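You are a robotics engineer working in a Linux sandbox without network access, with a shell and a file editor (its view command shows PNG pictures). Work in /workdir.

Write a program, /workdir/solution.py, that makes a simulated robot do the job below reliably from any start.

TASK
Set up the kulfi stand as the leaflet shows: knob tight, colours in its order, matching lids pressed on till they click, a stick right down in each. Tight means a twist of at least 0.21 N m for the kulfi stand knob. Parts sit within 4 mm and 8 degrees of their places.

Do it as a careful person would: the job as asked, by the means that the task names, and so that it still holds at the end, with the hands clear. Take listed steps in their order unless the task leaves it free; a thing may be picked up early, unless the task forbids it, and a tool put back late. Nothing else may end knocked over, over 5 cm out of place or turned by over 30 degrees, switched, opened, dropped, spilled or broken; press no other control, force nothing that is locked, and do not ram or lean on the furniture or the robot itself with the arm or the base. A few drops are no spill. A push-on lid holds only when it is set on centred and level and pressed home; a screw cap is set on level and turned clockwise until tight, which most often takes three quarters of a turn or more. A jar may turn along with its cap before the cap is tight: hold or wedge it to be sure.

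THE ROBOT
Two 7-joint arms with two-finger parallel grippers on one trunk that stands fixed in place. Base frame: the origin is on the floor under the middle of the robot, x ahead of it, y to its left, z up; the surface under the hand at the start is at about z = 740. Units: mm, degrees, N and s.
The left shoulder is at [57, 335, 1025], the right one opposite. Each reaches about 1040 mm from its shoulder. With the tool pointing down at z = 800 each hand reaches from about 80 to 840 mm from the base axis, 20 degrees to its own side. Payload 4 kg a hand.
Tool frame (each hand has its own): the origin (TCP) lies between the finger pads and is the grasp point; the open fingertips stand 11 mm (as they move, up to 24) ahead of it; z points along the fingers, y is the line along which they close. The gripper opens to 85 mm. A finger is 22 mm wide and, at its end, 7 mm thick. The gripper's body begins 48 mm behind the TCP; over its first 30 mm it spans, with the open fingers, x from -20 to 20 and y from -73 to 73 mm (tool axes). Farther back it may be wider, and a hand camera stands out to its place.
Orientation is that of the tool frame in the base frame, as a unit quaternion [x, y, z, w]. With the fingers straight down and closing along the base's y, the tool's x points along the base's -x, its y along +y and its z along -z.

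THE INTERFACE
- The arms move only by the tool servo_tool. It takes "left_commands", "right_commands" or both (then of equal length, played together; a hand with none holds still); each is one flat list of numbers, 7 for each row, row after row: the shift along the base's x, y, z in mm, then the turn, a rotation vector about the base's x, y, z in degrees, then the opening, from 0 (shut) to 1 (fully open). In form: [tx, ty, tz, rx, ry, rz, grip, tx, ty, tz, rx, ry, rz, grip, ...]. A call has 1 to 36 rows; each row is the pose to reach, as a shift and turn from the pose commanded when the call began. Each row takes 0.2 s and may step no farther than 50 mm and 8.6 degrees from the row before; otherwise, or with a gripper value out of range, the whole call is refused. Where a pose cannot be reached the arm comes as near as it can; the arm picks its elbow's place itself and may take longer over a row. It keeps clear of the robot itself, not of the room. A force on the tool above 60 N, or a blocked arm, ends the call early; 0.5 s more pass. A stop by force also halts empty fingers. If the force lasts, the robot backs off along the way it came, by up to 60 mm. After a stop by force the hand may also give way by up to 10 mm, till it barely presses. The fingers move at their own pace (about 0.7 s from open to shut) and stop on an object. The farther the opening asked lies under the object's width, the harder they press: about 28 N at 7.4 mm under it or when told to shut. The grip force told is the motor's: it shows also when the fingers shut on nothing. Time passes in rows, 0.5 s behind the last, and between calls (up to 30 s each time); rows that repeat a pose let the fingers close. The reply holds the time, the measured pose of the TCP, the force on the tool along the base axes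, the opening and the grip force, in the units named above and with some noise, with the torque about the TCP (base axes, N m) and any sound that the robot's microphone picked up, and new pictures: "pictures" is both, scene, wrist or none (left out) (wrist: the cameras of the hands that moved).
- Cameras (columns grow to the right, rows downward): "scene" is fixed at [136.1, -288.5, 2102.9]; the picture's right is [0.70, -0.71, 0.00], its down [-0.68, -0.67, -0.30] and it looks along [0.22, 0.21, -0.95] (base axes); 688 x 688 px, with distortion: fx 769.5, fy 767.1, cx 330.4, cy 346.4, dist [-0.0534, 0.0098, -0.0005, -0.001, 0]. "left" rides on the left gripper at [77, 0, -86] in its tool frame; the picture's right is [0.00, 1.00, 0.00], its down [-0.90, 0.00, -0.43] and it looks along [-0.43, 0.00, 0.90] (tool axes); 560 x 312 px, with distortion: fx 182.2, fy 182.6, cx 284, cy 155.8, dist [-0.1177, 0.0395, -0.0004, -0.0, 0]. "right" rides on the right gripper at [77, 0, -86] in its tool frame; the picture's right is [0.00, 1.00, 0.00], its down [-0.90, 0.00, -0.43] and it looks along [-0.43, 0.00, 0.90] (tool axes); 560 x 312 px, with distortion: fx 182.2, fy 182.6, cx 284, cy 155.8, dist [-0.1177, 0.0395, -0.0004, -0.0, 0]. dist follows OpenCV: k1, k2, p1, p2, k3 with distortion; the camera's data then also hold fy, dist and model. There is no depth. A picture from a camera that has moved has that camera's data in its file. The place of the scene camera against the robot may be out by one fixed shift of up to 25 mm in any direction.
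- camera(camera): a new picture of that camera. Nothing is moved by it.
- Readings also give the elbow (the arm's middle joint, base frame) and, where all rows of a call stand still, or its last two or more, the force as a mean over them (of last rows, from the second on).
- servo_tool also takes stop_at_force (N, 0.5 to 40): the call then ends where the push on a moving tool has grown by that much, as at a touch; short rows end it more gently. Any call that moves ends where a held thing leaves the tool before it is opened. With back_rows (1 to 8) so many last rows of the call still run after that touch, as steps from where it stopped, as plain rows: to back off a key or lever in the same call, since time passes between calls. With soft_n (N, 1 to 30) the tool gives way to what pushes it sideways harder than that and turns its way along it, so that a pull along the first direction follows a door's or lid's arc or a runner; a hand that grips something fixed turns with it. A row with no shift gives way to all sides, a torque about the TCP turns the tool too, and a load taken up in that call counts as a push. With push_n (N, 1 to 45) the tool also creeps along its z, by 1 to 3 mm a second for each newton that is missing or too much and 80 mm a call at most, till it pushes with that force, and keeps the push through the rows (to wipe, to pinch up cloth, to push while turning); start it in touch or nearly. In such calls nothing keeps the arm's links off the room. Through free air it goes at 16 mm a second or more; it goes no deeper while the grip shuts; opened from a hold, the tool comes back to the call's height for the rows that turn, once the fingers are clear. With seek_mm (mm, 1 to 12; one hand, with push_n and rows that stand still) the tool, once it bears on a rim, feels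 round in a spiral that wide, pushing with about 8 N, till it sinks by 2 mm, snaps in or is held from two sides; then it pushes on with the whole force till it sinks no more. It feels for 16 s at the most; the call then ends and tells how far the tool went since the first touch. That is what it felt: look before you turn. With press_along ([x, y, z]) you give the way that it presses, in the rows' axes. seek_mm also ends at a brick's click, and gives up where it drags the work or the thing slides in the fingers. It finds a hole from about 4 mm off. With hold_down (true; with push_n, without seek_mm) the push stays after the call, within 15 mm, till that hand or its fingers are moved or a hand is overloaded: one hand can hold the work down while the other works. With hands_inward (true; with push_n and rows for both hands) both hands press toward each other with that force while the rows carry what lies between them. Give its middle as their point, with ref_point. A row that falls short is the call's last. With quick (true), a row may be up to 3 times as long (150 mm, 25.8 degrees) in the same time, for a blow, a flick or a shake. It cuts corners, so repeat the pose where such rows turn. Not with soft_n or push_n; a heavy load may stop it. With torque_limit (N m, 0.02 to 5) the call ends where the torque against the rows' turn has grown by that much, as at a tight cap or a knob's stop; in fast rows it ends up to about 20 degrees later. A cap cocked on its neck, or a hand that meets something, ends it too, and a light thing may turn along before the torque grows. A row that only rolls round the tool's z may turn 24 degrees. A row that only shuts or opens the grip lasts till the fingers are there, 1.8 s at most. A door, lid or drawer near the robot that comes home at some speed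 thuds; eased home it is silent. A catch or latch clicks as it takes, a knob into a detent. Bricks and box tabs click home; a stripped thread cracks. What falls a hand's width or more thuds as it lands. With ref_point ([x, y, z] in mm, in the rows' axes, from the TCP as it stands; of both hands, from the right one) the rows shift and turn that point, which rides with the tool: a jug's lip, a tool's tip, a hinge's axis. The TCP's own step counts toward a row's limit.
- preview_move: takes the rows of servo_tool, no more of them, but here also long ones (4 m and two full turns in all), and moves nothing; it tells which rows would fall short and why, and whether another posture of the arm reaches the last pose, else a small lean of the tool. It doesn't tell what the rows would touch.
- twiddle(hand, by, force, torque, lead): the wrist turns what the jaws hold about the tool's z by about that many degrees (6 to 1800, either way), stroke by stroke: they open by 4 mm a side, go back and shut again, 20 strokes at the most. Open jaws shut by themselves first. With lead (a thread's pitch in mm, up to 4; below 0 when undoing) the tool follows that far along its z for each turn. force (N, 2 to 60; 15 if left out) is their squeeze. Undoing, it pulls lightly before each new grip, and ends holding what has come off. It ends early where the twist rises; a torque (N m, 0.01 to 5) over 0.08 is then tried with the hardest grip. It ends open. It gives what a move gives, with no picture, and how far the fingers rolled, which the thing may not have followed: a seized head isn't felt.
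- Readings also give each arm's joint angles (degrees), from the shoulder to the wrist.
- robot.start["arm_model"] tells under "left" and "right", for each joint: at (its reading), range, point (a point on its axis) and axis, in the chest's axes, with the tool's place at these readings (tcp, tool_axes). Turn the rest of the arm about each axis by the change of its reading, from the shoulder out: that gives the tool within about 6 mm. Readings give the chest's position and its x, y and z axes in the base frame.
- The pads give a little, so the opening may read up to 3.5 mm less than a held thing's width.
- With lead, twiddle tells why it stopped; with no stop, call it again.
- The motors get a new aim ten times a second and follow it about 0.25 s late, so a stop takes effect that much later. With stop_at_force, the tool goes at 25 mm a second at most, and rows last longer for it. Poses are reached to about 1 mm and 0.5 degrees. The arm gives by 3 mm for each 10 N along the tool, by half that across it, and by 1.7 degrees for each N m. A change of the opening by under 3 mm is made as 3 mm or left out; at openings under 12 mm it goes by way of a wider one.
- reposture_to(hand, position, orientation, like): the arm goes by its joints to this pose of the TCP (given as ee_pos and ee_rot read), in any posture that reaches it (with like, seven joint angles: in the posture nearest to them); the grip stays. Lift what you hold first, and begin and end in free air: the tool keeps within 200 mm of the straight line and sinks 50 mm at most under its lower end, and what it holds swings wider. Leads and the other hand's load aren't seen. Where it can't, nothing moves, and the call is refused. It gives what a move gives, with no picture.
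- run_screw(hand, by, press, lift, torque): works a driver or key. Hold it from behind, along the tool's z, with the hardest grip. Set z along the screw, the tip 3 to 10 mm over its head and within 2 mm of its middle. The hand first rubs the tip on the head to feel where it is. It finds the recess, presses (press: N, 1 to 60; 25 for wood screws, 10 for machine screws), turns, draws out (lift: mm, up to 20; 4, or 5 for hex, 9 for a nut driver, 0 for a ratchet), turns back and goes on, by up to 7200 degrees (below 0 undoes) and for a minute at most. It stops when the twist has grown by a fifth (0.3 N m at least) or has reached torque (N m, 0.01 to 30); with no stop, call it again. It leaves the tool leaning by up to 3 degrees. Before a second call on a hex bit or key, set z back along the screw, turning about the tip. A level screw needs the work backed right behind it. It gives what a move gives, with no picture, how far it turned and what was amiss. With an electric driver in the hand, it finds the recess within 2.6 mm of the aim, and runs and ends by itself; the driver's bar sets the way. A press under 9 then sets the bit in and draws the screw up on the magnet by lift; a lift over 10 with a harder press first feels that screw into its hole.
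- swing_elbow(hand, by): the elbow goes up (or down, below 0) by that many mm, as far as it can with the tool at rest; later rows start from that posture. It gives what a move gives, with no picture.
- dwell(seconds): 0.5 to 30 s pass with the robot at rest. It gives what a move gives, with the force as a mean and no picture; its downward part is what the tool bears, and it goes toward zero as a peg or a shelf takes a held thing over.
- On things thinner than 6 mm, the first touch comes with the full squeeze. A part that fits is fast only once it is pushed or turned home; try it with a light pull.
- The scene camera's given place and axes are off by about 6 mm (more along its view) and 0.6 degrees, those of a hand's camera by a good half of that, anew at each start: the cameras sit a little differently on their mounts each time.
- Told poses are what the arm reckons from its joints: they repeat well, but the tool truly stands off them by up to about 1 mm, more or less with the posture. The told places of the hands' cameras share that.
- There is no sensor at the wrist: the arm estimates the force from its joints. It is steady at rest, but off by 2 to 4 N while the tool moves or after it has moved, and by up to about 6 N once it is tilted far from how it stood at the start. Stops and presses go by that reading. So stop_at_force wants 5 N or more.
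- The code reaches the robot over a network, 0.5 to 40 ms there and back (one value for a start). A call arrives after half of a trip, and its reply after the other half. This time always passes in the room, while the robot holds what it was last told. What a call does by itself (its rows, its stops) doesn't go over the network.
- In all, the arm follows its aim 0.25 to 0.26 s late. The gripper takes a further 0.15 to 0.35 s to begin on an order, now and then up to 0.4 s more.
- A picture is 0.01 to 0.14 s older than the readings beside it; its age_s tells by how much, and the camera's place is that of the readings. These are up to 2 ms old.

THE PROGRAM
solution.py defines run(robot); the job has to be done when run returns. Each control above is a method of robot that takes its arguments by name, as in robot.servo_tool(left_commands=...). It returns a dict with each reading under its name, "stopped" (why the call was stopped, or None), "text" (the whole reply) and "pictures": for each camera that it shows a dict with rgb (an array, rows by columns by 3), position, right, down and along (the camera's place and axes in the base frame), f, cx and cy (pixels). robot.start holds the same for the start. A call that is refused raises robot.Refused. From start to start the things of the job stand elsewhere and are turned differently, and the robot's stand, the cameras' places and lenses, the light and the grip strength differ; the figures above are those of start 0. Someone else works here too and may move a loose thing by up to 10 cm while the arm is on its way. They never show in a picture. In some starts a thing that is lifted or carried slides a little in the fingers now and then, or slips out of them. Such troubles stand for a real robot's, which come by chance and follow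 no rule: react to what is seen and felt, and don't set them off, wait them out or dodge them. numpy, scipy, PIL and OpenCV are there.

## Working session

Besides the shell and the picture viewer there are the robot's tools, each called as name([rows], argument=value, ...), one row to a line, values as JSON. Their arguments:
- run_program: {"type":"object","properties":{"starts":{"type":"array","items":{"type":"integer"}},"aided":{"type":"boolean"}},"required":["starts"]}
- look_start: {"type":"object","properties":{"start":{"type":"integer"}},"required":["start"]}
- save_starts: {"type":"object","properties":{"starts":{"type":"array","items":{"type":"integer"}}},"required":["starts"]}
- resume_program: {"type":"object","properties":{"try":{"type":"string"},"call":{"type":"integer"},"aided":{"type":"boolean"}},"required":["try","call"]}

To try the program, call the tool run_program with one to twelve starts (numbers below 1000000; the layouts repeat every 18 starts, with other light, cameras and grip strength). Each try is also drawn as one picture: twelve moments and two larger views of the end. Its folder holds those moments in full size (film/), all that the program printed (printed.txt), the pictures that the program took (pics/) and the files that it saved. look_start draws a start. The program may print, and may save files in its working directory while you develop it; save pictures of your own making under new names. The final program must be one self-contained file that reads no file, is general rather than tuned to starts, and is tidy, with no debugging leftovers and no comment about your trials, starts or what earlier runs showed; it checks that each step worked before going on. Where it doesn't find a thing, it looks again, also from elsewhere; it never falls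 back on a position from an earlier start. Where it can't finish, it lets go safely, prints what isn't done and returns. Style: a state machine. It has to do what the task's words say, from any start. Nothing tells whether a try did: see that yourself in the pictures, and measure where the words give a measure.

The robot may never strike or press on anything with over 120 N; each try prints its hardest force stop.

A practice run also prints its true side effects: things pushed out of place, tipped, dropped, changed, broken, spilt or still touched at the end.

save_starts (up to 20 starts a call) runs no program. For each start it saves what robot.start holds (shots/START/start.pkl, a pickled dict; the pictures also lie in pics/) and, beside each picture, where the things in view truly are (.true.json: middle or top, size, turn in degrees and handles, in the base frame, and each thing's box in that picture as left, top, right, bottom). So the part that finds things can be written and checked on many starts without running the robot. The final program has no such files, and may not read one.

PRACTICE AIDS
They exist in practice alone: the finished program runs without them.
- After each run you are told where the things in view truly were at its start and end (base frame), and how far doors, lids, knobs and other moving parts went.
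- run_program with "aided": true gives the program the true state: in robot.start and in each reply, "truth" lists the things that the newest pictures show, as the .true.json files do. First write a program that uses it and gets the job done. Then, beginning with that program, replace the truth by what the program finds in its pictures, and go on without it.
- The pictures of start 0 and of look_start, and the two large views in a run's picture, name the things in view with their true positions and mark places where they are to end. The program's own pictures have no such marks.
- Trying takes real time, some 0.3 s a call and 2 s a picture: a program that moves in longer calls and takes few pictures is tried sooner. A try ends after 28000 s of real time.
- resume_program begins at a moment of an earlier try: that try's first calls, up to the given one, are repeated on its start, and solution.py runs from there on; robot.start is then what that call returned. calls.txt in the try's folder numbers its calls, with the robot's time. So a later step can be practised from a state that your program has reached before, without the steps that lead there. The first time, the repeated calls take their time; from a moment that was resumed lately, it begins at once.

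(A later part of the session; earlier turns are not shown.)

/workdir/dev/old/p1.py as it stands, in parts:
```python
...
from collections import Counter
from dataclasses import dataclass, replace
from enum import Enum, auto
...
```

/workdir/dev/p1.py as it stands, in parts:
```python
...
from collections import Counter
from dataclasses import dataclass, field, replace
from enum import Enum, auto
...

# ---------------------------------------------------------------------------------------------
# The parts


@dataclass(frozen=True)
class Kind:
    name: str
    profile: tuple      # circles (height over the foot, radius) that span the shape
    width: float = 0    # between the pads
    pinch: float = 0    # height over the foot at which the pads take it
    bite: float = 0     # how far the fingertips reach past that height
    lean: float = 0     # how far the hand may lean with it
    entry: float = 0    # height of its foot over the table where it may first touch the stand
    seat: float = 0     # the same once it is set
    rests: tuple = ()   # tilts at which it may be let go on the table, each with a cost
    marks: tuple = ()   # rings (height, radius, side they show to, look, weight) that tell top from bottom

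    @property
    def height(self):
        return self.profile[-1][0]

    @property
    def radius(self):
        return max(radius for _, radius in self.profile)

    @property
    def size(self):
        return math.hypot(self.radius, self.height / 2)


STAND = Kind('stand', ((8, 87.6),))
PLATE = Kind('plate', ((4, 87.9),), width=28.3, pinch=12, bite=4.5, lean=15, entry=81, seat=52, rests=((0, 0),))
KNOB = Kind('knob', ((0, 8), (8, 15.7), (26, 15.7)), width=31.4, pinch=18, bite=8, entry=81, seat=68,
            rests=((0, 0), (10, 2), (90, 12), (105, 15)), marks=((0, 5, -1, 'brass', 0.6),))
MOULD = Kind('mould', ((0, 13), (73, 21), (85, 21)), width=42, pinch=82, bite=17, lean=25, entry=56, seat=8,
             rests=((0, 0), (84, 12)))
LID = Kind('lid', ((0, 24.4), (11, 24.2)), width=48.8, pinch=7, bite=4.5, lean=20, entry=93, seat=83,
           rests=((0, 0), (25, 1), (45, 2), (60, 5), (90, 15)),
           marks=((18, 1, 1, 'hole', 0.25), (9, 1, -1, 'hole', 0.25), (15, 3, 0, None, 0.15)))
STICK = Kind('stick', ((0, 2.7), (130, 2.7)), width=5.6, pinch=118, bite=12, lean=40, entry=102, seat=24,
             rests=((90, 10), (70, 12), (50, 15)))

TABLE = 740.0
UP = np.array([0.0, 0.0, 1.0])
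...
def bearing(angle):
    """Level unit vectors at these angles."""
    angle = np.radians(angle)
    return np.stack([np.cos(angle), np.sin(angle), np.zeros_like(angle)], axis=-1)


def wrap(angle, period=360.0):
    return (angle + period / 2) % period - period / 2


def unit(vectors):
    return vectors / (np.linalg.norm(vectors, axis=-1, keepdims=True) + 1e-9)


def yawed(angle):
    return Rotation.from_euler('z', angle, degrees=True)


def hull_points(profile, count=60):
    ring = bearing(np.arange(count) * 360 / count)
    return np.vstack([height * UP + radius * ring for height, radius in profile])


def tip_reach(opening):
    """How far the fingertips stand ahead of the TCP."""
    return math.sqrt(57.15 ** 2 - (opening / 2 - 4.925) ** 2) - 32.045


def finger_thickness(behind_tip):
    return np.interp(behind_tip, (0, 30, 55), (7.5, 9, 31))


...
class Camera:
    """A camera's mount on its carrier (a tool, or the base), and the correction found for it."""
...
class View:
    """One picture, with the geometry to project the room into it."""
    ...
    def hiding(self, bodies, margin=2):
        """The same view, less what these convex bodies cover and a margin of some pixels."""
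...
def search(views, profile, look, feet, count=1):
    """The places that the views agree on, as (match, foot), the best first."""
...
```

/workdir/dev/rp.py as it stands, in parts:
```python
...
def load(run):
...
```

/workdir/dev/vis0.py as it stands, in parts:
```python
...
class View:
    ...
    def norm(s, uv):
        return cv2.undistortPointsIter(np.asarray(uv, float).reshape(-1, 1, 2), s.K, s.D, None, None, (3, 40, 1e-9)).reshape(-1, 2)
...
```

View /workdir/start0/pics/000_scene.png

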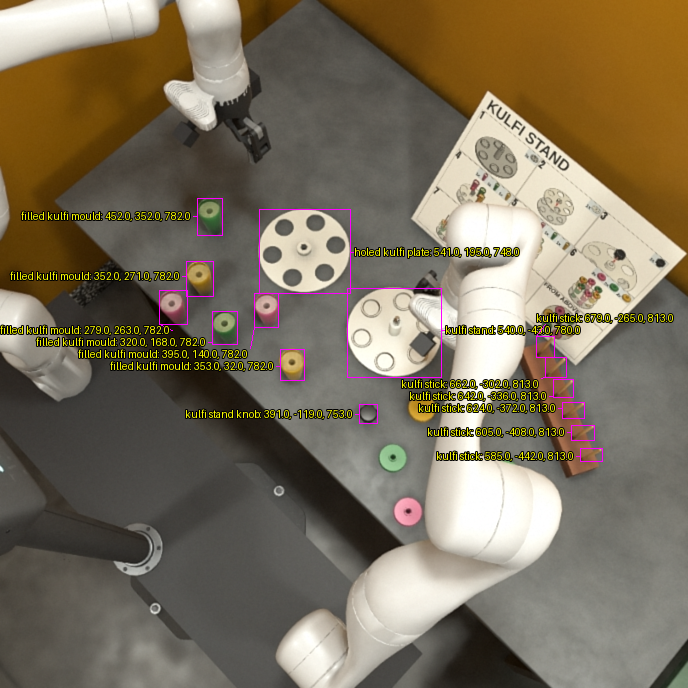

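```bash
cd /workdir/runs; ls 011_start4 011_start4/film | head -40; cat 011_start4/printed.txt | cut -c1-200 | head -70; for d in 015* 016*; do grep -h -A3 "left the tool" $d/notes.txt | grep -v taken | cut -c1-230; done | head -40
```

```text
011_start4:
calls.txt
film
film.png
pics
printed.txt
shots.pkl
solution.py

011_start4/film:
00_0s.png
01_8s.png
02_15s.png
03_15s.png
04_21s.png
05_27s.png
06_33s.png
07_40s.png
08_47s.png
09_60s.png
10_67s.png
11_71s.png
 256.9 #131   STOP stopped in row 15 (left hand): the held thing left the tool; the commanded pose is now the measured one
 256.9 #131 PRINT moulds: the mould slipped out of the fingers
 256.9 #131 STATE RECOVER 4
 256.9 #131 STATE SURVEY 4
 442.8 #256   STOP stopped in row 4 (left hand): the held thing left the tool; the commanded pose is now the measured one
 442.8 #256 PRINT lids: the lid slipped out of the fingers
 442.8 #256 STATE RECOVER 9
 442.8 #256 STATE SURVEY 9
--
 726.8 #466   STOP stopped in row 5 (right hand): the held thing left the tool; the commanded pose is now the measured one
 726.8 #466 PRINT sticks: the stick slipped out of the fingers
 726.8 #466 STATE RECOVER 19
 726.8 #466 STATE SURVEY 19
 278.0 #133   STOP stopped in row 7 (left hand): the held thing left the tool; the commanded pose is now the measured one
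 278.0 #133 PRINT moulds: the mould slipped out of the fingers
 278.0 #133 STATE RECOVER 3
 278.0 #133 STATE SURVEY 3
--
 371.0 #194   STOP stopped in row 6 (left hand): the held thing left the tool; the commanded pose is now the measured one
 371.0 #194 PRINT moulds: the mould slipped out of the fingers
 371.0 #194 STATE RECOVER 6
 371.0 #194 STATE SURVEY 6
 269.8 #138   STOP stopped in row 7 (left hand): the held thing left the tool; the commanded pose is now the measured one
 269.8 #138 PRINT moulds: the mould slipped out of the fingers
 269.8 #138 STATE RECOVER 2
 269.8 #138 STATE SURVEY 2
 286.6 #148   STOP stopped in row 5 (right hand): the held thing left the tool; the commanded pose is now the measured one
 286.6 #148 PRINT moulds: the mould slipped out of the fingers
 286.6 #148 STATE RECOVER 4
 286.6 #148 STATE SURVEY 4
  98.8 #42   STOP stopped in row 6 (left hand): the held thing left the tool; the commanded pose is now the measured one
 107.1 #45 LIFT 3 ok
 107.1 #45 plan mould 0 cost 0.11 left lean 5.00 heading -20.00 from [521. 201. 740.]
 112.2 #47 grasp left 0.51 err [0.11 0.32 0.51]
--
 179.6 #80   STOP stopped in row 5 (left hand): the held thing left the tool; the commanded pose is now the measured one
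 179.6 #80 LIFT 7 the mould slipped out of the fingers [433.9 163.  925.7] from [434. 163. 740.]
 186.0 #83 TILTED {'name': 'filled kulfi mould', 'centre': [517.0, 294.0, 758.0], 'size': [42.0, 42.0, 85.0], 'yaw': -174.0, 'tilt': 84, 'foot_top_z': [729.0, 786.0]}
  53.6 #19   STOP stopped in row 6 (left hand): the held thing left the tool; the commanded pose is now the measured one
  53.6 #19 LIFT 1 the mould slipped out of the fingers [491.3 384.1 929.9] from [491. 385. 740.]
```

```bash
cd /workdir/runs; grep -h " stock " 015*/notes.txt | sed 's/np.float[0-9]*//g; s/array//g' | cut -c1-140 | awk 'NR%7==0' | head -30; echo; python - <<'E'
import glob,re,numpy as np
rows=[]
for f in sorted(glob.glob('01[45]*/notes.txt')):
    for l in open(f):
        m=re.search(r'#(\d+) hold (\w+) (dry|) ?sup ([\d.]+) g (\S+) shift \[(.*?)\] tilt \[(.*?)\] w (\S+)',l)
        if m: rows.append((f[:11],m.group(1),m.group(2),m.group(3),float(m.group(4)),np.array(m.group(6).split(),float),np.array(m.group(7).split(),float),m.group(8)))
for k in ('plate','knob','mould','lid'):
    r=[x for x in rows if x[2]==k and x[3]=='']
    s=np.array([x[5] for x in r]); t=np.array([x[6] for x in r])
    print(k,len(r),'sup',np.percentile([x[4] for x in r],[0,10,50]).round(2),'shift med',np.median(s,0),'tilt med',np.median(t,0))
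    for x in r:
        if np.abs(x[5]-np.median(s,0)).max()>2 or np.abs(x[6]-np.median(t,0)).max()>2.5 or x[4]<0.5: print('   ',x)
E
grep -h "set down" 01[45]*/notes.txt | awk '{print $5, $7}' | sort -k1,1 -k2,2n | awk '{a[$1]=a[$1]" "$2} END{for(k in a) print k, a[k]}' | cut -c1-600
```

```text
  51.8 #25 stock lid yellow [((0.96), ([ 343., -429.])), ((0.95), ([ 467., -181.]))]
  52.5 #25 stock lid green [((0.94), ([ 590., -333.])), ((0.78), ([ 477., -101.]))]
 273.9 #143 stock lid green [((0.86), ([ 589., -334.])), ((0.76), ([ 477., -101.]))]
 382.0 #218 stock lid pink [((0.96), ([ 617., -219.])), ((0.92), ([ 527., -216.]))]
 427.3 #250 stock mould yellow [((0.36), ([488., 123.]))]
  52.2 #25 stock mould yellow [((0.92), ([464.,  73.])), ((0.81), ([412., 175.]))]
 105.7 #55 stock mould green [((0.73), ([532., 205.])), ((0.69), ([417., -81.]))]
 462.6 #268 stock lid yellow [((0.84), ([ 490., -319.])), ((0.81), ([ 608., -149.]))]
  52.4 #25 stock lid green [((0.96), ([ 500., -355.])), ((0.82), ([ 308., -155.]))]
 525.6 #318 stock lid pink [((0.73), ([ 532., -221.]))]
  54.2 #25 stock lid pink [((0.91), ([ 528., -200.])), ((0.87), ([ 371., -185.]))]
 284.7 #140 stock lid pink [((0.91), ([ 528., -200.])), ((0.85), ([ 371., -185.]))]
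 330.9 #168 stock lid green [((0.84), ([425., -90.])), ((0.81), ([ 529., -293.]))]
 377.9 #196 stock lid yellow [((0.96), ([ 549., -109.])), ((0.87), ([ 395., -307.]))]
  54.1 #25 stock plate light [((1.0), ([567., 345.]))]
  54.1 #25 stock knob dark [((0.95), ([265., 117.]))]
 296.4 #145 stock mould green [((0.76), ([381., 244.])), ((0.56), ([396., 469.]))]
 389.2 #206 stock mould yellow [((0.64), ([246., 326.]))]
 408.7 #218 stock lid green [((0.81), ([ 515., -263.])), ((0.69), ([296.,  13.]))]
 460.3 #250 stock mould green [((0.43), ([399., 464.]))]
  51.2 #25 stock mould green [((0.75), ([416.,  51.])), ((0.71), ([399., 150.]))]
 122.4 #72 stock mould green [((0.72), ([416.,  52.])), ((0.68), ([399., 150.]))]
 286.7 #150 stock mould green [((0.73), ([416.,  51.])), ((0.7), ([399., 150.]))]
 308.7 #166 stock mould yellow [((0.92), ([355., -75.])), ((0.89), ([446., 219.]))]
 331.2 #182 stock lid pink [((0.96), ([ 348., -278.])), ((0.84), ([ 445., -292.]))]
 353.7 #198 stock lid green [((0.96), ([ 400., -193.])), ((0.95), ([ 532., -340.]))]
  52.2 #25 stock lid green [((0.85), ([ 614., -323.])), ((0.78), ([ 457., -116.]))]
 303.9 #159 stock lid green [((0.86), ([ 614., -324.])), ((0.79), ([ 457., -116.]))]
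 327.7 #175 stock lid yellow [((0.68), ([ 483., -275.])), ((0.24), ([416., 398.]))]
 375.3 #207 stock mould yellow [((0.65), ([432., 342.])), ((0.39), ([ 566., -105.]))]

plate 11 sup [0.81 0.84 0.86] shift med [ 0.42  0.19 -1.25] tilt med [-0.12 -0.26  0.  ]
    ('015_start20', '64', 'plate', '', 0.84, array([ 2.61,  0.02, -1.36]), array([-0.03, -0.06, -0.  ]), '25.60')
knob 11 sup [0.35 0.4  0.53] shift med [-0.96 -0.03  1.63] tilt med [-0.01  0.07  0.  ]
    ('015_start19', '50', 'knob', '', 0.4, array([-1.47, -0.18,  1.49]), array([0.  , 0.27, 0.  ]), '30.40')
    ('015_start20', '84', 'knob', '', 0.4, array([-1.47, -0.03, -0.49]), array([ 0.05, -0.05,  0.  ]), '31.40')
    ('015_start23', '51', 'knob', '', 0.42, array([-0.65, -0.34,  1.82]), array([ 0.06,  0.42, -0.  ]), '32.40')
    ('015_start24', '50', 'knob', '', 0.35, array([ 0.04,  0.04, -0.71]), array([-0.01, -0.14, -0.  ]), '30.40')
    ('015_start25', '50', 'knob', '', 0.41, array([ 0.17, -0.43,  1.65]), array([-0.02, -0.36, -0.  ]), '31.60')
mould 45 sup [0.34 0.5  0.76] shift med [ 0.41 -0.01 -0.35] tilt med [-0.02 -0.47  0.  ]
    ('015_start20', '162', 'mould', '', 0.42, array([0.7 , 0.01, 0.1 ]), array([ 0.16, -0.48,  0.  ]), '41.60')
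    ('015_start22', '121', 'mould', '', 0.38, array([-0.13,  0.1 , -0.22]), array([-0.04, -0.15,  0.  ]), '40.30')
    ('015_start22', '147', 'mould', '', 0.46, array([-0.14,  0.04, -0.04]), array([ 0.15,  0.65, -0.  ]), '40.80')
    ('015_start23', '152', 'mould', '', 0.34, array([-0.31,  0.64,  0.27]), array([-0.19,  0.26,  0.  ]), '41.80')
lid 33 sup [0.41 0.44 0.84] shift med [ 0.09 -0.36 -0.25] tilt med [ 0.09 -0.98  0.  ]
    ('015_start27', '275', 'lid', '', 0.42, array([ 0.22, -0.53, -0.23]), array([ 0.2 ,  0.02, -0.  ]), '48.00')
    ('015_start27', '277', 'lid', '', 0.42, array([ 0.2 , -0.52, -0.27]), array([ 0.2 ,  0.04, -0.  ]), '48.00')
    ('015_start27', '279', 'lid', '', 0.42, array([ 0.1 , -0.54, -0.25]), array([ 0.2 , -0.03, -0.  ]), '48.00')
    ('015_start27', '281', 'lid', '', 0.41, array([ 0.53, -0.42, -0.35]), array([ 0.16, -0.34, -0.  ]), '48.00')
lid  0.97 1.13 1.36 1.68 1.70 1.83 1.96 2.00 2.00 2.05 2.08 2.15 2.28 2.30 2.31 2.31 2.39 2.49 2.61 2.68 2.74 2.85 3.54 3.60 5.92 8.04
plate  0.48 0.48 0.78 0.78 0.99 1.18 1.27 1.29 1.73 1.84 12.33
mould  -0.61 -0.38 -0.20 -0.18 -0.14 -0.13 -0.10 -0.06 0.00 0.01 0.03 0.05 0.14 0.25 0.27 0.36 0.38 0.39 0.40 0.44 0.49 0.51 0.52 0.53 0.61 0.64 0.68 0.72 0.75 0.78 0.79 0.80 0.88 0.90 0.91 1.08 1.11 1.14 1.17 1.24 1.29 1.52 68.60 68.80 69.60
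knob  -0.10 -0.00 -0.00 0.00 0.10 0.10 0.10 0.50 0.60 1.50 4.10
stick  -0.42 -0.40 -0.36 -0.28 -0.23 -0.22 -0.21 -0.13 -0.11 -0.11 -0.10 -0.10 -0.09 -0.09 -0.02 -0.02 -0.02 0.02 0.05 0.10 0.16 0.17 0.20
```

```bash
cd /workdir/runs; for p in "lid left 5.92" "lid left 8.04" "plate left 12.33" "mould left 68.60" "knob left 4.10"; do f=$(grep -l "set down $p" 01[45]*/notes.txt | head -1); echo "== $f"; grep -v taken $f | grep -B9 -A3 "set down $p" | cut -c1-210; done
```

```text
== 015_start21/notes.txt
 484.4 #293 locate lid yellow 8 match 0.94 sup 0.98 g 0.21 moved [-0.14  0.63  0.  ] at [ 412.2  -452.67  740.  ]
 486.6 #294 grasp left 0.32 err [ 0.54 -0.25  0.32]
 488.4 #295 shut 49.10 44.6 [ 0.64 -0.25  0.42]
 488.4 #296 hold lid dry sup 0.82 g 0.14 shift [-0.15 -0.46 -0.72] tilt [-0.03 -1.11  0.  ] w 49.10
 488.4 #296 heading 1.02 -10.00
 492.8 #298 hold lid  sup 0.84 g 0.22 shift [ 0.07 -0.51 -1.18] tilt [-0.11 -1.48 -0.  ] w 49.10
 492.8 #298 built mould 2 match 0.96 sup 1.00 g 0.29 off [0.47 0.35 0.  ] [ 508.81 -138.79  748.  ]
 495.5 #300 poise err [-0.44  0.36]
 495.5 #301 hold lid dry sup 0.75 g -0.05 shift [ 0.19 -0.03  0.49] tilt [-0.02 -0.58 -0.  ] w 49.10
 498.4 #303 set down lid left 5.92 err [0.56 0.06] F [0.5 0.6 2.3] True
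 498.4 #303 PRINT lids: the lid did not go over its mould
 498.4 #303 STATE RECOVER 12
 510.1 #307 STATE SURVEY 12
== 015_start21/notes.txt
 533.6 #323 locate lid yellow 8 match 0.94 sup 0.96 g 0.27 moved [-0.5   0.24  0.  ] at [ 412.43 -452.44  740.  ]
 535.7 #324 grasp left -0.08 err [-0.19 -0.09 -0.08]
 537.4 #325 shut 48.90 44.5 [-0.19 -0.09  0.02]
 537.4 #326 hold lid dry sup 0.85 g 0.18 shift [ 0.09 -0.46 -0.88] tilt [ 0.   -0.69  0.  ] w 48.90
 537.4 #326 heading 1.15 -10.00
 541.7 #328 hold lid  sup 0.84 g 0.22 shift [ 0.13 -0.39 -1.08] tilt [-0.07 -1.24 -0.  ] w 48.90
 541.7 #328 built mould 2 match 0.98 sup 1.00 g 0.26 off [0.92 0.47 0.  ] [ 509.27 -138.67  748.  ]
 544.4 #330 poise err [-0.4  -0.12]
 544.4 #331 hold lid dry sup 0.78 g -0.05 shift [ 0.23 -0.02  0.51] tilt [ 0.02 -0.54 -0.  ] w 48.90
 547.2 #333 set down lid left 8.04 err [0.7  0.28] F [-0.1 -0.7  2.1] True
 547.2 #333 PRINT lids: the lid did not go over its mould
 547.2 #333 STATE RECOVER 12
 558.9 #337 STATE SURVEY 12
== 015_start20/notes.txt
  64.4 #30 grasp left -0.34 err [ 0.01 -0.06 -0.34]
  65.9 #31 shut 28.80 33.9 [-0.19  0.04 -0.04]
  65.9 #32 hold plate dry sup 1.00 g 0.15 shift [ 0.5  -0.05 -1.58] tilt [ 0.04 -0.26  0.  ] w 28.80
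  69.1 #34 hold plate  sup 0.86 g 0.15 shift [ 0.5  -0.03 -1.58] tilt [ 0.03 -0.26  0.  ] w 28.80
  69.1 #34 held yaw change -0.02
  69.1 #34 stand 1.00 0.41 [-0.3  -1.09  0.  ] [602.53 -19.14 740.  ]
  69.1 #34 stand yaw 31.03
  72.6 #36 poise err [-0.58  0.23]
  72.6 #37 hold plate dry sup 1.00 g -0.10 shift [-3.06 -0.23 -0.19] tilt [ 0.55 -0.23 -0.  ] w 25.60
  76.2 #39 set down plate left 12.33 err [ 2.22 -2.37] F [ 2.  -1.4 -0.4] True
  76.2 #39 PRINT plate: the plate did not go down on the post
  76.2 #39 STATE RECOVER 0
  87.7 #43 STATE SURVEY 0
== 015_start22/notes.txt
 291.8 #143 grasp left -0.03 err [ 0.5  -0.65 -0.03]
 293.1 #144 shut 40.80 35.3 [ 0.5  -0.65  0.07]
 293.1 #145 hold mould dry sup 0.43 g 0.33 shift [ 0.86  0.36 -0.49] tilt [ 0.01  0.11 -0.  ] w 40.80
 293.1 #145 heading 0.02 -40.00
 297.1 #147 hold mould  sup 0.46 g -0.04 shift [-0.14  0.04 -0.04] tilt [ 0.15  0.65 -0.  ] w 40.80
 297.1 #147 stand 0.94 0.50 [0.34 0.12 0.  ] [566.23  57.01 740.  ]
 297.1 #147 stand yaw 36.81
 299.9 #149 poise err [ 2.51 -0.86]
 299.9 #150 hold mould dry sup 0.38 g 0.26 shift [ 0.06  0.12 -1.01] tilt [ 0.15 -1.03 -0.  ] w 40.30
 302.6 #152 set down mould left 68.60 err [ 5.01 -2.26] F [-0.8  1.2 -1. ] True
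 302.6 #152 PRINT moulds: the mould did not go down in its hole
 302.6 #152 STATE RECOVER 3
 314.7 #156 STATE SURVEY 3
== 015_start24/notes.txt
  82.3 #46 grasp left -0.58 err [-0.03  0.64 -0.58]
  84.1 #47 shut 29.90 25.0 [-0.13  0.64 -0.48]
  84.1 #48 hold knob dry sup 0.39 g -0.70 shift [-1.37  0.08  1.48] tilt [ 0.06  0.24 -0.  ] w 29.90
  84.1 #48 heading 0.30 -30.00
  87.0 #50 hold knob  sup 0.35 g 0.21 shift [ 0.04  0.04 -0.71] tilt [-0.01 -0.14 -0.  ] w 30.40
  87.0 #50 stand 1.00 0.22 [ 0.43 -0.57  0.  ] [563.03 -75.55 740.  ]
  87.0 #50 stand yaw 25.90
  89.7 #52 poise err [0.25 0.03]
  89.7 #53 hold knob dry sup 0.30 g 0.10 shift [ 0.14  0.05 -0.23] tilt [ 0.01 -0.08 -0.  ] w 30.40
  92.6 #55 set down knob left 4.10 err [0.25 0.13] F [-0.4  0.4  2.7] True
  92.6 #55 PRINT knob: the knob did not go on the stud
  92.6 #55 STATE RECOVER 1
 104.0 #60 STATE SURVEY 1
```

```bash
cd /workdir/dev; python - <<'E'
s=open('p1.py').read()
s=s.replace("from dataclasses import dataclass, field, replace","from dataclasses import dataclass, replace")
s=s.replace('''def yawed(angle):
    return Rotation.from_euler('z', angle, degrees=True)
''','''def yawed(angle):
    return Rotation.from_rotvec(np.multiply.outer(angle, UP), degrees=True)


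def pitched(angle):
    return Rotation.from_rotvec(np.multiply.outer(angle, (0, 1, 0)), degrees=True)


def level_distance(first, second):
    return np.linalg.norm((first - second)[..., :2], axis=-1)
''')
s=s.replace('''    seat: float = 0     # the same once it is set
''','''    seat: float = 0     # the same once it is set
    slack: float = 0    # how far off that height it may be felt to stop
    push: float = 0     # the force with which it is pressed before the fingers let go
''')
a=s.index("PLATE = Kind("); b=s.index("TABLE = 740.0")
s=s[:a]+'''PLATE = Kind('plate', ((4, 87.9),), width=28.3, pinch=12, bite=4.5, lean=15, entry=81, seat=52, slack=3.5,
             rests=((0, 0),))
KNOB = Kind('knob', ((0, 8), (8, 15.7), (26, 15.7)), width=31.4, pinch=18, bite=8, entry=81, seat=75, slack=4.5,
            rests=((0, 0), (10, 2), (90, 12), (105, 15)), marks=((0, 5, -1, 'brass', 0.6),))
MOULD = Kind('mould', ((0, 13), (73, 21), (85, 21)), width=42, pinch=82, bite=17, lean=25, entry=56, seat=8, slack=5,
             rests=((0, 0), (84, 12)))
LID = Kind('lid', ((0, 24.4), (11, 24.2)), width=48.8, pinch=7, bite=4.5, lean=20, entry=93, seat=83, slack=4.5, push=20,
           rests=((0, 0), (25, 1), (45, 2), (60, 5), (90, 15)),
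           marks=((18, 1, 1, 'hole', 0.25), (9, 1, -1, 'hole', 0.25), (15, 3, 0, None, 0.15)))
STICK = Kind('stick', ((0, 2.7), (130, 2.7)), width=5.6, pinch=118, bite=12, lean=40, entry=102, seat=24, slack=45,
             rests=((90, 10), (70, 12), (50, 15)))

'''+s[b:]
open('p1.py','w').write(s)
t=open('p2.py').read()
head=t[:t.index("# -----")]
open('p2.py','w').write(head+'''# ---------------------------------------------------------------------------------------------
# Moving

FULL_OPENING = 85.0
UPPER_ARM, FOREARM, WRIST_TO_TCP = 420.0, 315.0, 310.0
HEADINGS = np.arange(-220.0, 221.0, 10.0)
OVER_ALL = TABLE + 112      # clear of every part but the sticks
GIVE = 0.75                 # mm of command for each newton of push

# Points on the gripper's body, its camera and the wrist, in the tool frame.
HOUSING = np.array([(x, y, -48) for x in (-20, 0, 20) for y in np.linspace(-73, 73, 13)]
                   + [(x, y, -72) for x in range(30, 101, 14) for y in (-24, -8, 8, 24)]
                   + [(*45 * bearing(angle)[:2], z) for angle in range(0, 360, 45) for z in range(-330, -89, 40)])


class Trouble(Exception):
    """A step did not work as it should."""


def attitude(heading, lean):
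    """The tool pointing down, with its camera toward the heading and its fingers leaning that way."""
    return yawed(heading) * pitched(-lean) * Rotation.from_quat([1, 0, 0, 0])


@dataclass(frozen=True)
class Pose:
    """A pose of the tool with the fingers closing level, or an array of such poses."""
    place: np.ndarray
    heading: float
    lean: float = 0.0

    def __getitem__(self, index):
        heading, lean = np.broadcast_arrays(self.heading, self.lean, self.place[:, 0])[:2]
        return Pose(self.place[index], heading[index], lean[index])

    @property
    def turn(self):
        return attitude(self.heading, self.lean)

    def carry(self, points):
        """Where these points of the tool frame lie."""
        return self.place[..., None, :] + points @ np.swapaxes(self.turn.as_matrix(), -1, -2)

    def raised(self, rise):
        return replace(self, place=self.place + np.multiply.outer(rise, UP))

    def at_least(self, height):
        return self.raised(np.maximum(height - self.place[..., 2], 0))

    def toward(self, goal, share):
        return Pose(self.place + np.multiply.outer(share, goal.place - self.place),
                    self.heading + share * (goal.heading - self.heading), self.lean + share * (goal.lean - self.lean))

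    def is_near(self, other):
        return (level_distance(self.place, other.place) < 30
                and math.hypot(self.heading - other.heading, 2 * (self.lean - other.lean)) < 25)


def steps_between(start, goal, stride):
    """Poses from start to goal, one a row, with short steps at both ends."""
    rows = max(np.linalg.norm(goal.place - start.place) / stride,
               math.hypot(goal.heading - start.heading, goal.lean - start.lean) / 7.8)
    for count in itertools.count(1):
        steps = np.minimum(np.minimum(np.arange(1, count + 1), np.arange(count, 0, -1)) / 2.5, 1)
        if steps.sum() >= rows:
            return [start.toward(goal, share) for share in np.cumsum(steps) / steps.sum()]


def finger_points(opening):
    return np.array([(x, side * (opening / 2 + share * finger_thickness(behind)), tip_reach(opening) - behind)
                     for x in (-11, 0, 11) for side in (-1, 1) for share in (0, 1) for behind in (0, 15, 30, 42, 55)])


def clearance(points, posts, enough):
    """The least gap between each set of points and upright posts (x, y, radius, top); a gap overhead counts twice."""
    flat = points.reshape(-1, 3)
    gaps = np.full(len(flat), float(enough))
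    for x, y, radius, top in posts:
        low = np.flatnonzero((flat[:, 2] < top + enough / 2) & (np.abs(flat[:, 0] - x) < radius + enough))
        gap = np.maximum(np.hypot(flat[low, 0] - x, flat[low, 1] - y) - radius, 2 * (flat[low, 2] - top))
        gaps[low] = np.minimum(gaps[low], gap)
    return gaps.reshape(points.shape[:-1]).min(-1)


class Lie(Enum):
    READY = auto()      # upright on the table or in the rack
    ASTRAY = auto()     # lying in some other known way
    HELD = auto()
    LOST = auto()       # only its last place is known


@dataclass(eq=False)
class Thing:
    kind: Kind
    look: str
    foot: np.ndarray
    yaw: float = 0.0
    tilt: float = 0.0   # toward its yaw
    lie: Lie = Lie.READY

    @property
    def known(self):
        return self.lie in (Lie.READY, Lie.ASTRAY)

    @property
    def turn(self):
        return yawed(self.yaw) * pitched(self.tilt)

    @property
    def axis(self):
        return self.turn.apply(UP)

    @property
    def middle(self):
        return self.foot + self.kind.height / 2 * self.axis

    @property
    def points(self):
        return self.foot + self.turn.apply(hull_points(self.kind.profile, 24))

    @property
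    def posts(self):
        kind, slant = self.kind, math.sin(math.radians(self.tilt))
        ends = self.foot + np.linspace(0, kind.height, 2 + int(slant * kind.height / 10))[:, None] * self.axis
        return [(*(first + second)[:2] / 2, max(kind.radius, 7), max(first[2], second[2]) + slant * kind.radius)
                for first, second in zip(ends, ends[1:])]

    def put(self, middle, axis, lie):
        self.foot, self.lie = middle - self.kind.height / 2 * axis, lie
        self.yaw = math.degrees(math.atan2(axis[1], axis[0]))
        self.tilt = math.degrees(math.atan2(math.hypot(*axis[:2]), axis[2]))

    def end_for_end(self):
        return replace(self, foot=2 * self.middle - self.foot, yaw=self.yaw + 180, tilt=180 - self.tilt)

    def grasp(self, heading, lean):
        """The pose at which the pads take it, with the fingertips short of what it lies on."""
        kind, slant = self.kind, np.radians(lean)
        pinch, floor = self.foot + kind.pinch * self.axis, self.points[:, 2].min() + (0 if kind is STICK else 2.5)
        lowest = pinch[2] - kind.bite * np.cos(slant) - 11 * np.abs(np.sin(slant))
        pose = Pose(pinch - attitude(heading, lean).apply((tip_reach(kind.width) - kind.bite) * UP), heading, lean)
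        return pose.raised(np.maximum(floor - lowest, 0))


@dataclass
class Hold:
    """How a thing sits in the fingers: its foot and its turn in the tool frame."""
    thing: Thing
    foot: np.ndarray
    turn: Rotation

    @classmethod
    def taken(cls, thing, pose):
        """The hold that the fingers get when they shut at this pose; the pads centre and align the thing."""
        tilt = math.degrees(math.atan2(thing.axis @ bearing(pose.heading), thing.axis[2]))
        turn = attitude(0, pose.lean + tilt).inv() * yawed(thing.yaw - pose.heading)
        pinch = pose.turn.inv().apply(thing.foot + thing.kind.pinch * thing.axis - pose.place) * (1, 0, 1)
        return cls(thing, pinch - turn.apply(thing.kind.pinch * UP), turn)

    @property
    def axis(self):
        return self.turn.apply(UP)

    @property
    def lean(self):
        """The tool's lean at which the thing is upright."""
        return math.degrees(math.atan2(self.axis[0], -self.axis[2]))

    @property
    def middle(self):
        return self.foot + self.thing.kind.height / 2 * self.axis

    @property
    def points(self):
        return self.foot + self.turn.apply(hull_points(self.thing.kind.profile, 24))

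    def pose_for(self, foot, heading):
        """The tool's pose at which the thing stands upright on this foot."""
        return Pose(foot - attitude(heading, self.lean).apply(self.foot), heading, self.lean)


class Hand:
    """One arm, with its gripper, its camera and what it holds."""

    def __init__(self, robot, name):
        self.robot, self.name, self.side = robot, name, 1 if name == 'left' else -1
        self.reply = robot.start
        self.shoulder = np.add(robot.start['chest position'], robot.start['arm_model'][name]['point'][1])
        self.rest = Pose(np.array([380.0, 560.0 * self.side, 1020.0]), 30.0 * self.side)
        self.camera = Camera(robot.start['pictures'][name], self.place, self.turn)
        self.opening, self.hold = FULL_OPENING, None
        self.clicked = False    # whether a click was heard since it last took something

    def reading(self, key):
        return np.array(self.reply[f'{self.name}_{key}'], float)

    @property
    def place(self):
        return self.reading('ee_pos')

    @property
    def turn(self):
        return Rotation.from_quat(self.reading('ee_rot'))

    @property
    def width(self):
        return float(self.reading('gripper_width'))

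    @property
    def twist(self):
        """The torque against a clockwise turn."""
        return float(self.reading('moment')[2])

    @property
    def pose(self):
        closing, fingers = self.turn.as_matrix().T[1:]
        ahead = self.azimuth(self.place)
        heading = ahead + wrap(math.degrees(math.atan2(closing[0], -closing[1])) - ahead)
        return Pose(self.place, heading, math.degrees(math.atan2(fingers @ bearing(heading), -fingers[2])))

    def carry(self, points):
        """Where these points of the tool frame lie now."""
        return self.place + self.turn.apply(points)

    def points(self, opening):
        """Points on the hand and its load, in the tool frame."""
        return np.vstack([finger_points(max(opening, self.width)), HOUSING] + ([self.hold.points] if self.hold else []))

    def azimuth(self, place):
        return np.degrees(np.arctan2(place[..., 1] - self.shoulder[1], place[..., 0] - self.shoulder[0]))

    def strain(self, pose):
        """How hard it is to take a pose with the elbow up; 0 is easy, 10 too hard."""
        def angle(first, second):
            return np.degrees(np.arctan2(first, second))

        across, closing, fingers = np.moveaxis(pose.turn.as_matrix(), -1, 0)
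        wrist = pose.place - WRIST_TO_TCP * fingers
        span = np.linalg.norm(wrist - self.shoulder, axis=-1)
        pitch = (np.arcsin((wrist - self.shoulder)[..., 2] / span)
                 - np.arccos(np.clip((span ** 2 + FOREARM ** 2 - UPPER_ARM ** 2) / (2 * span * FOREARM), -1, 1)))
        forearm = yawed(self.azimuth(wrist)) * pitched(-np.degrees(pitch))
        along, sideways, over = np.moveaxis(forearm.inv().apply(fingers), -1, 0)
        bend, roll = angle(np.hypot(sideways, over), along), angle(np.abs(sideways), -over)
        spin = angle(np.abs(forearm.inv().apply(closing)[..., 0]), forearm.inv().apply(across)[..., 0])
        crowding = 380 - level_distance(wrist, self.shoulder * (1, -1, 1))
        excess = np.maximum.reduce([(span - 660) / 65, (310 - span) / 55, (30 - bend) / 18, (bend - 100) / 20,
                                    (roll - 100) / 40, (spin - 135) / 35, crowding / 80, 0 * span])
        swing = np.abs(pose.heading - self.azimuth(pose.place))
        return 10 * excess ** 2 + (swing / 130) ** 2 + 100 * (swing > 135)

    def can_reach(self, *goals):
        """Whether the arm could go through the poses."""
        start, back, rows = self.pose, self.turn.inv(), [np.zeros(7)]
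        for goal in goals:
            for pose in (start.toward(goal, share) for share in (0.25, 0.5, 0.75, 1)):
                turn = (pose.turn * back).as_rotvec(degrees=True)
                turn = min(turn, turn - 360 * unit(turn), key=lambda option: np.linalg.norm(option - rows[-1][3:6]))
                rows.append(np.r_[pose.place - self.place, turn, self.opening / FULL_OPENING])
            start = goal
        return 'fall short' not in self.robot.preview_move(**{f'{self.name}_commands': np.ravel(rows[1:]).tolist()})['text']

    def send(self, rows, **options):
        """Plays rows of shift, turn and opening, all in mm and degrees; listens, and minds the load."""
        rows = np.array(rows, float)
        self.opening = rows[-1, 6]
        rows[:, 6] = np.clip(rows[:, 6] / FULL_OPENING, 0, 1)
        self.reply = self.robot.servo_tool(**{f'{self.name}_commands': rows.ravel().tolist()}, **options)
        self.clicked |= 'snap' in str(self.reply.get('heard'))
        if self.hold and not self.clicked:
            kind = self.hold.thing.kind
            if 'left the tool' in str(self.reply['stopped']) or self.width < 0.8 * kind.width - 2:
                self.release(kind.width + 14)
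                raise Trouble(f'the {kind.name} slipped out of the fingers')
        return self.reply

    def follow(self, *goals, opening=None, stride=45.0, **options):
        """Goes through the poses in straight lines, and comes to rest; tells whether nothing stopped it."""
        opening = self.opening if opening is None else opening
        askew = (self.pose.turn * self.turn.inv()).as_rotvec(degrees=True)
        if np.linalg.norm(askew) > 4:
            self.send([[0, 0, 0, *turn, opening] for turn in np.linspace(0, askew, 2 + int(np.linalg.norm(askew) / 6))])
        path = [self.pose]
        for goal in goals:
            path += steps_between(path[-1], goal, stride) + [goal]
        start, place, turn = path.pop(0), self.place, self.turn
        while path:
            chunk = list(itertools.takewhile(lambda pose: abs(pose.heading - start.heading) < 120, path[:36]))
            self.send([[*(pose.place - place), *(pose.turn * turn.inv()).as_rotvec(degrees=True), opening]
                       for pose in chunk], **options)
            start, path = chunk[-1], path[len(chunk):]
            place, turn = start.place, start.turn
            if self.reply['stopped'] or np.linalg.norm(self.place - place) > 40:
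                return False
        return True

    def feel_down(self, goal, slack):
        """Lowers the tool till it meets something twice, or is within slack of the goal; gives the height left."""
        for _ in range(5):
            before = self.place[2]
            if self.follow(goal, stride=5, stop_at_force=8):
                break
            if before - self.place[2] < 1.5 or self.place[2] - goal.place[2] < slack:
                break
        return self.place[2] - goal.place[2]

    def press(self, force):
        """Pushes down with about this force, and eases off again."""
        self.send([[0, 0, -GIVE * force * share, 0, 0, 0, self.opening] for share in (0.4, 0.7, 0.9, 1, 1, 1, 0.5, 0)])

    def grip(self, opening):
        self.send([[0, 0, 0, 0, 0, 0, opening]])

    def release(self, opening):
        """Opens the fingers; the thing counts as lost till it is seen or felt again."""
        hold, self.hold = self.hold, None
        hold.thing.put(self.carry(hold.middle), self.turn.apply(hold.axis), Lie.LOST)
        self.grip(max(opening, 24))

    def view(self):
        picture = self.robot.camera(camera=self.name)['pictures'][self.name]
        return View(picture, self.camera, self.place, self.turn, self.width)

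    def past_load(self, view):
        return view.hiding([self.carry(self.hold.points)]) if self.hold else view

    def vantage(self, point, heading, lean, distance):
        """A pose from which the camera sees the point clear of the fingers."""
        sight = np.array([-0.07, 0, 1]) * distance + self.camera.place
        return Pose(point - attitude(heading, lean).apply(sight), heading, lean)

    def unfold(self):
        """Takes the resting pose with the elbow up and the wrist joints in mid-range."""
        self.reply = self.robot.reposture_to(hand=self.name, position=self.rest.place.tolist(),
                                             orientation=self.rest.turn.as_quat().tolist(),
                                             like=[-30 * self.side, 20, 0, 95, 0, 70, 0])
''')
E
grep -h "seek" /workdir/runs/01*/notes.txt | head -5 | cut -c1-600; grep -h "stand yaw" /workdir/runs/015_start19/notes.txt | head -8; python -c "import scipy; print(scipy.__version__)"
```

```text
  68.7 #34 stand yaw 25.70
  77.1 #41 stand yaw 25.07
  87.6 #50 stand yaw 25.05
 205.6 #97 stand yaw 18.62
 216.6 #104 stand yaw 18.53
 235.5 #118 stand yaw 18.58
 287.3 #150 stand yaw 19.11
 307.1 #164 stand yaw 19.02
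1.16.1
```

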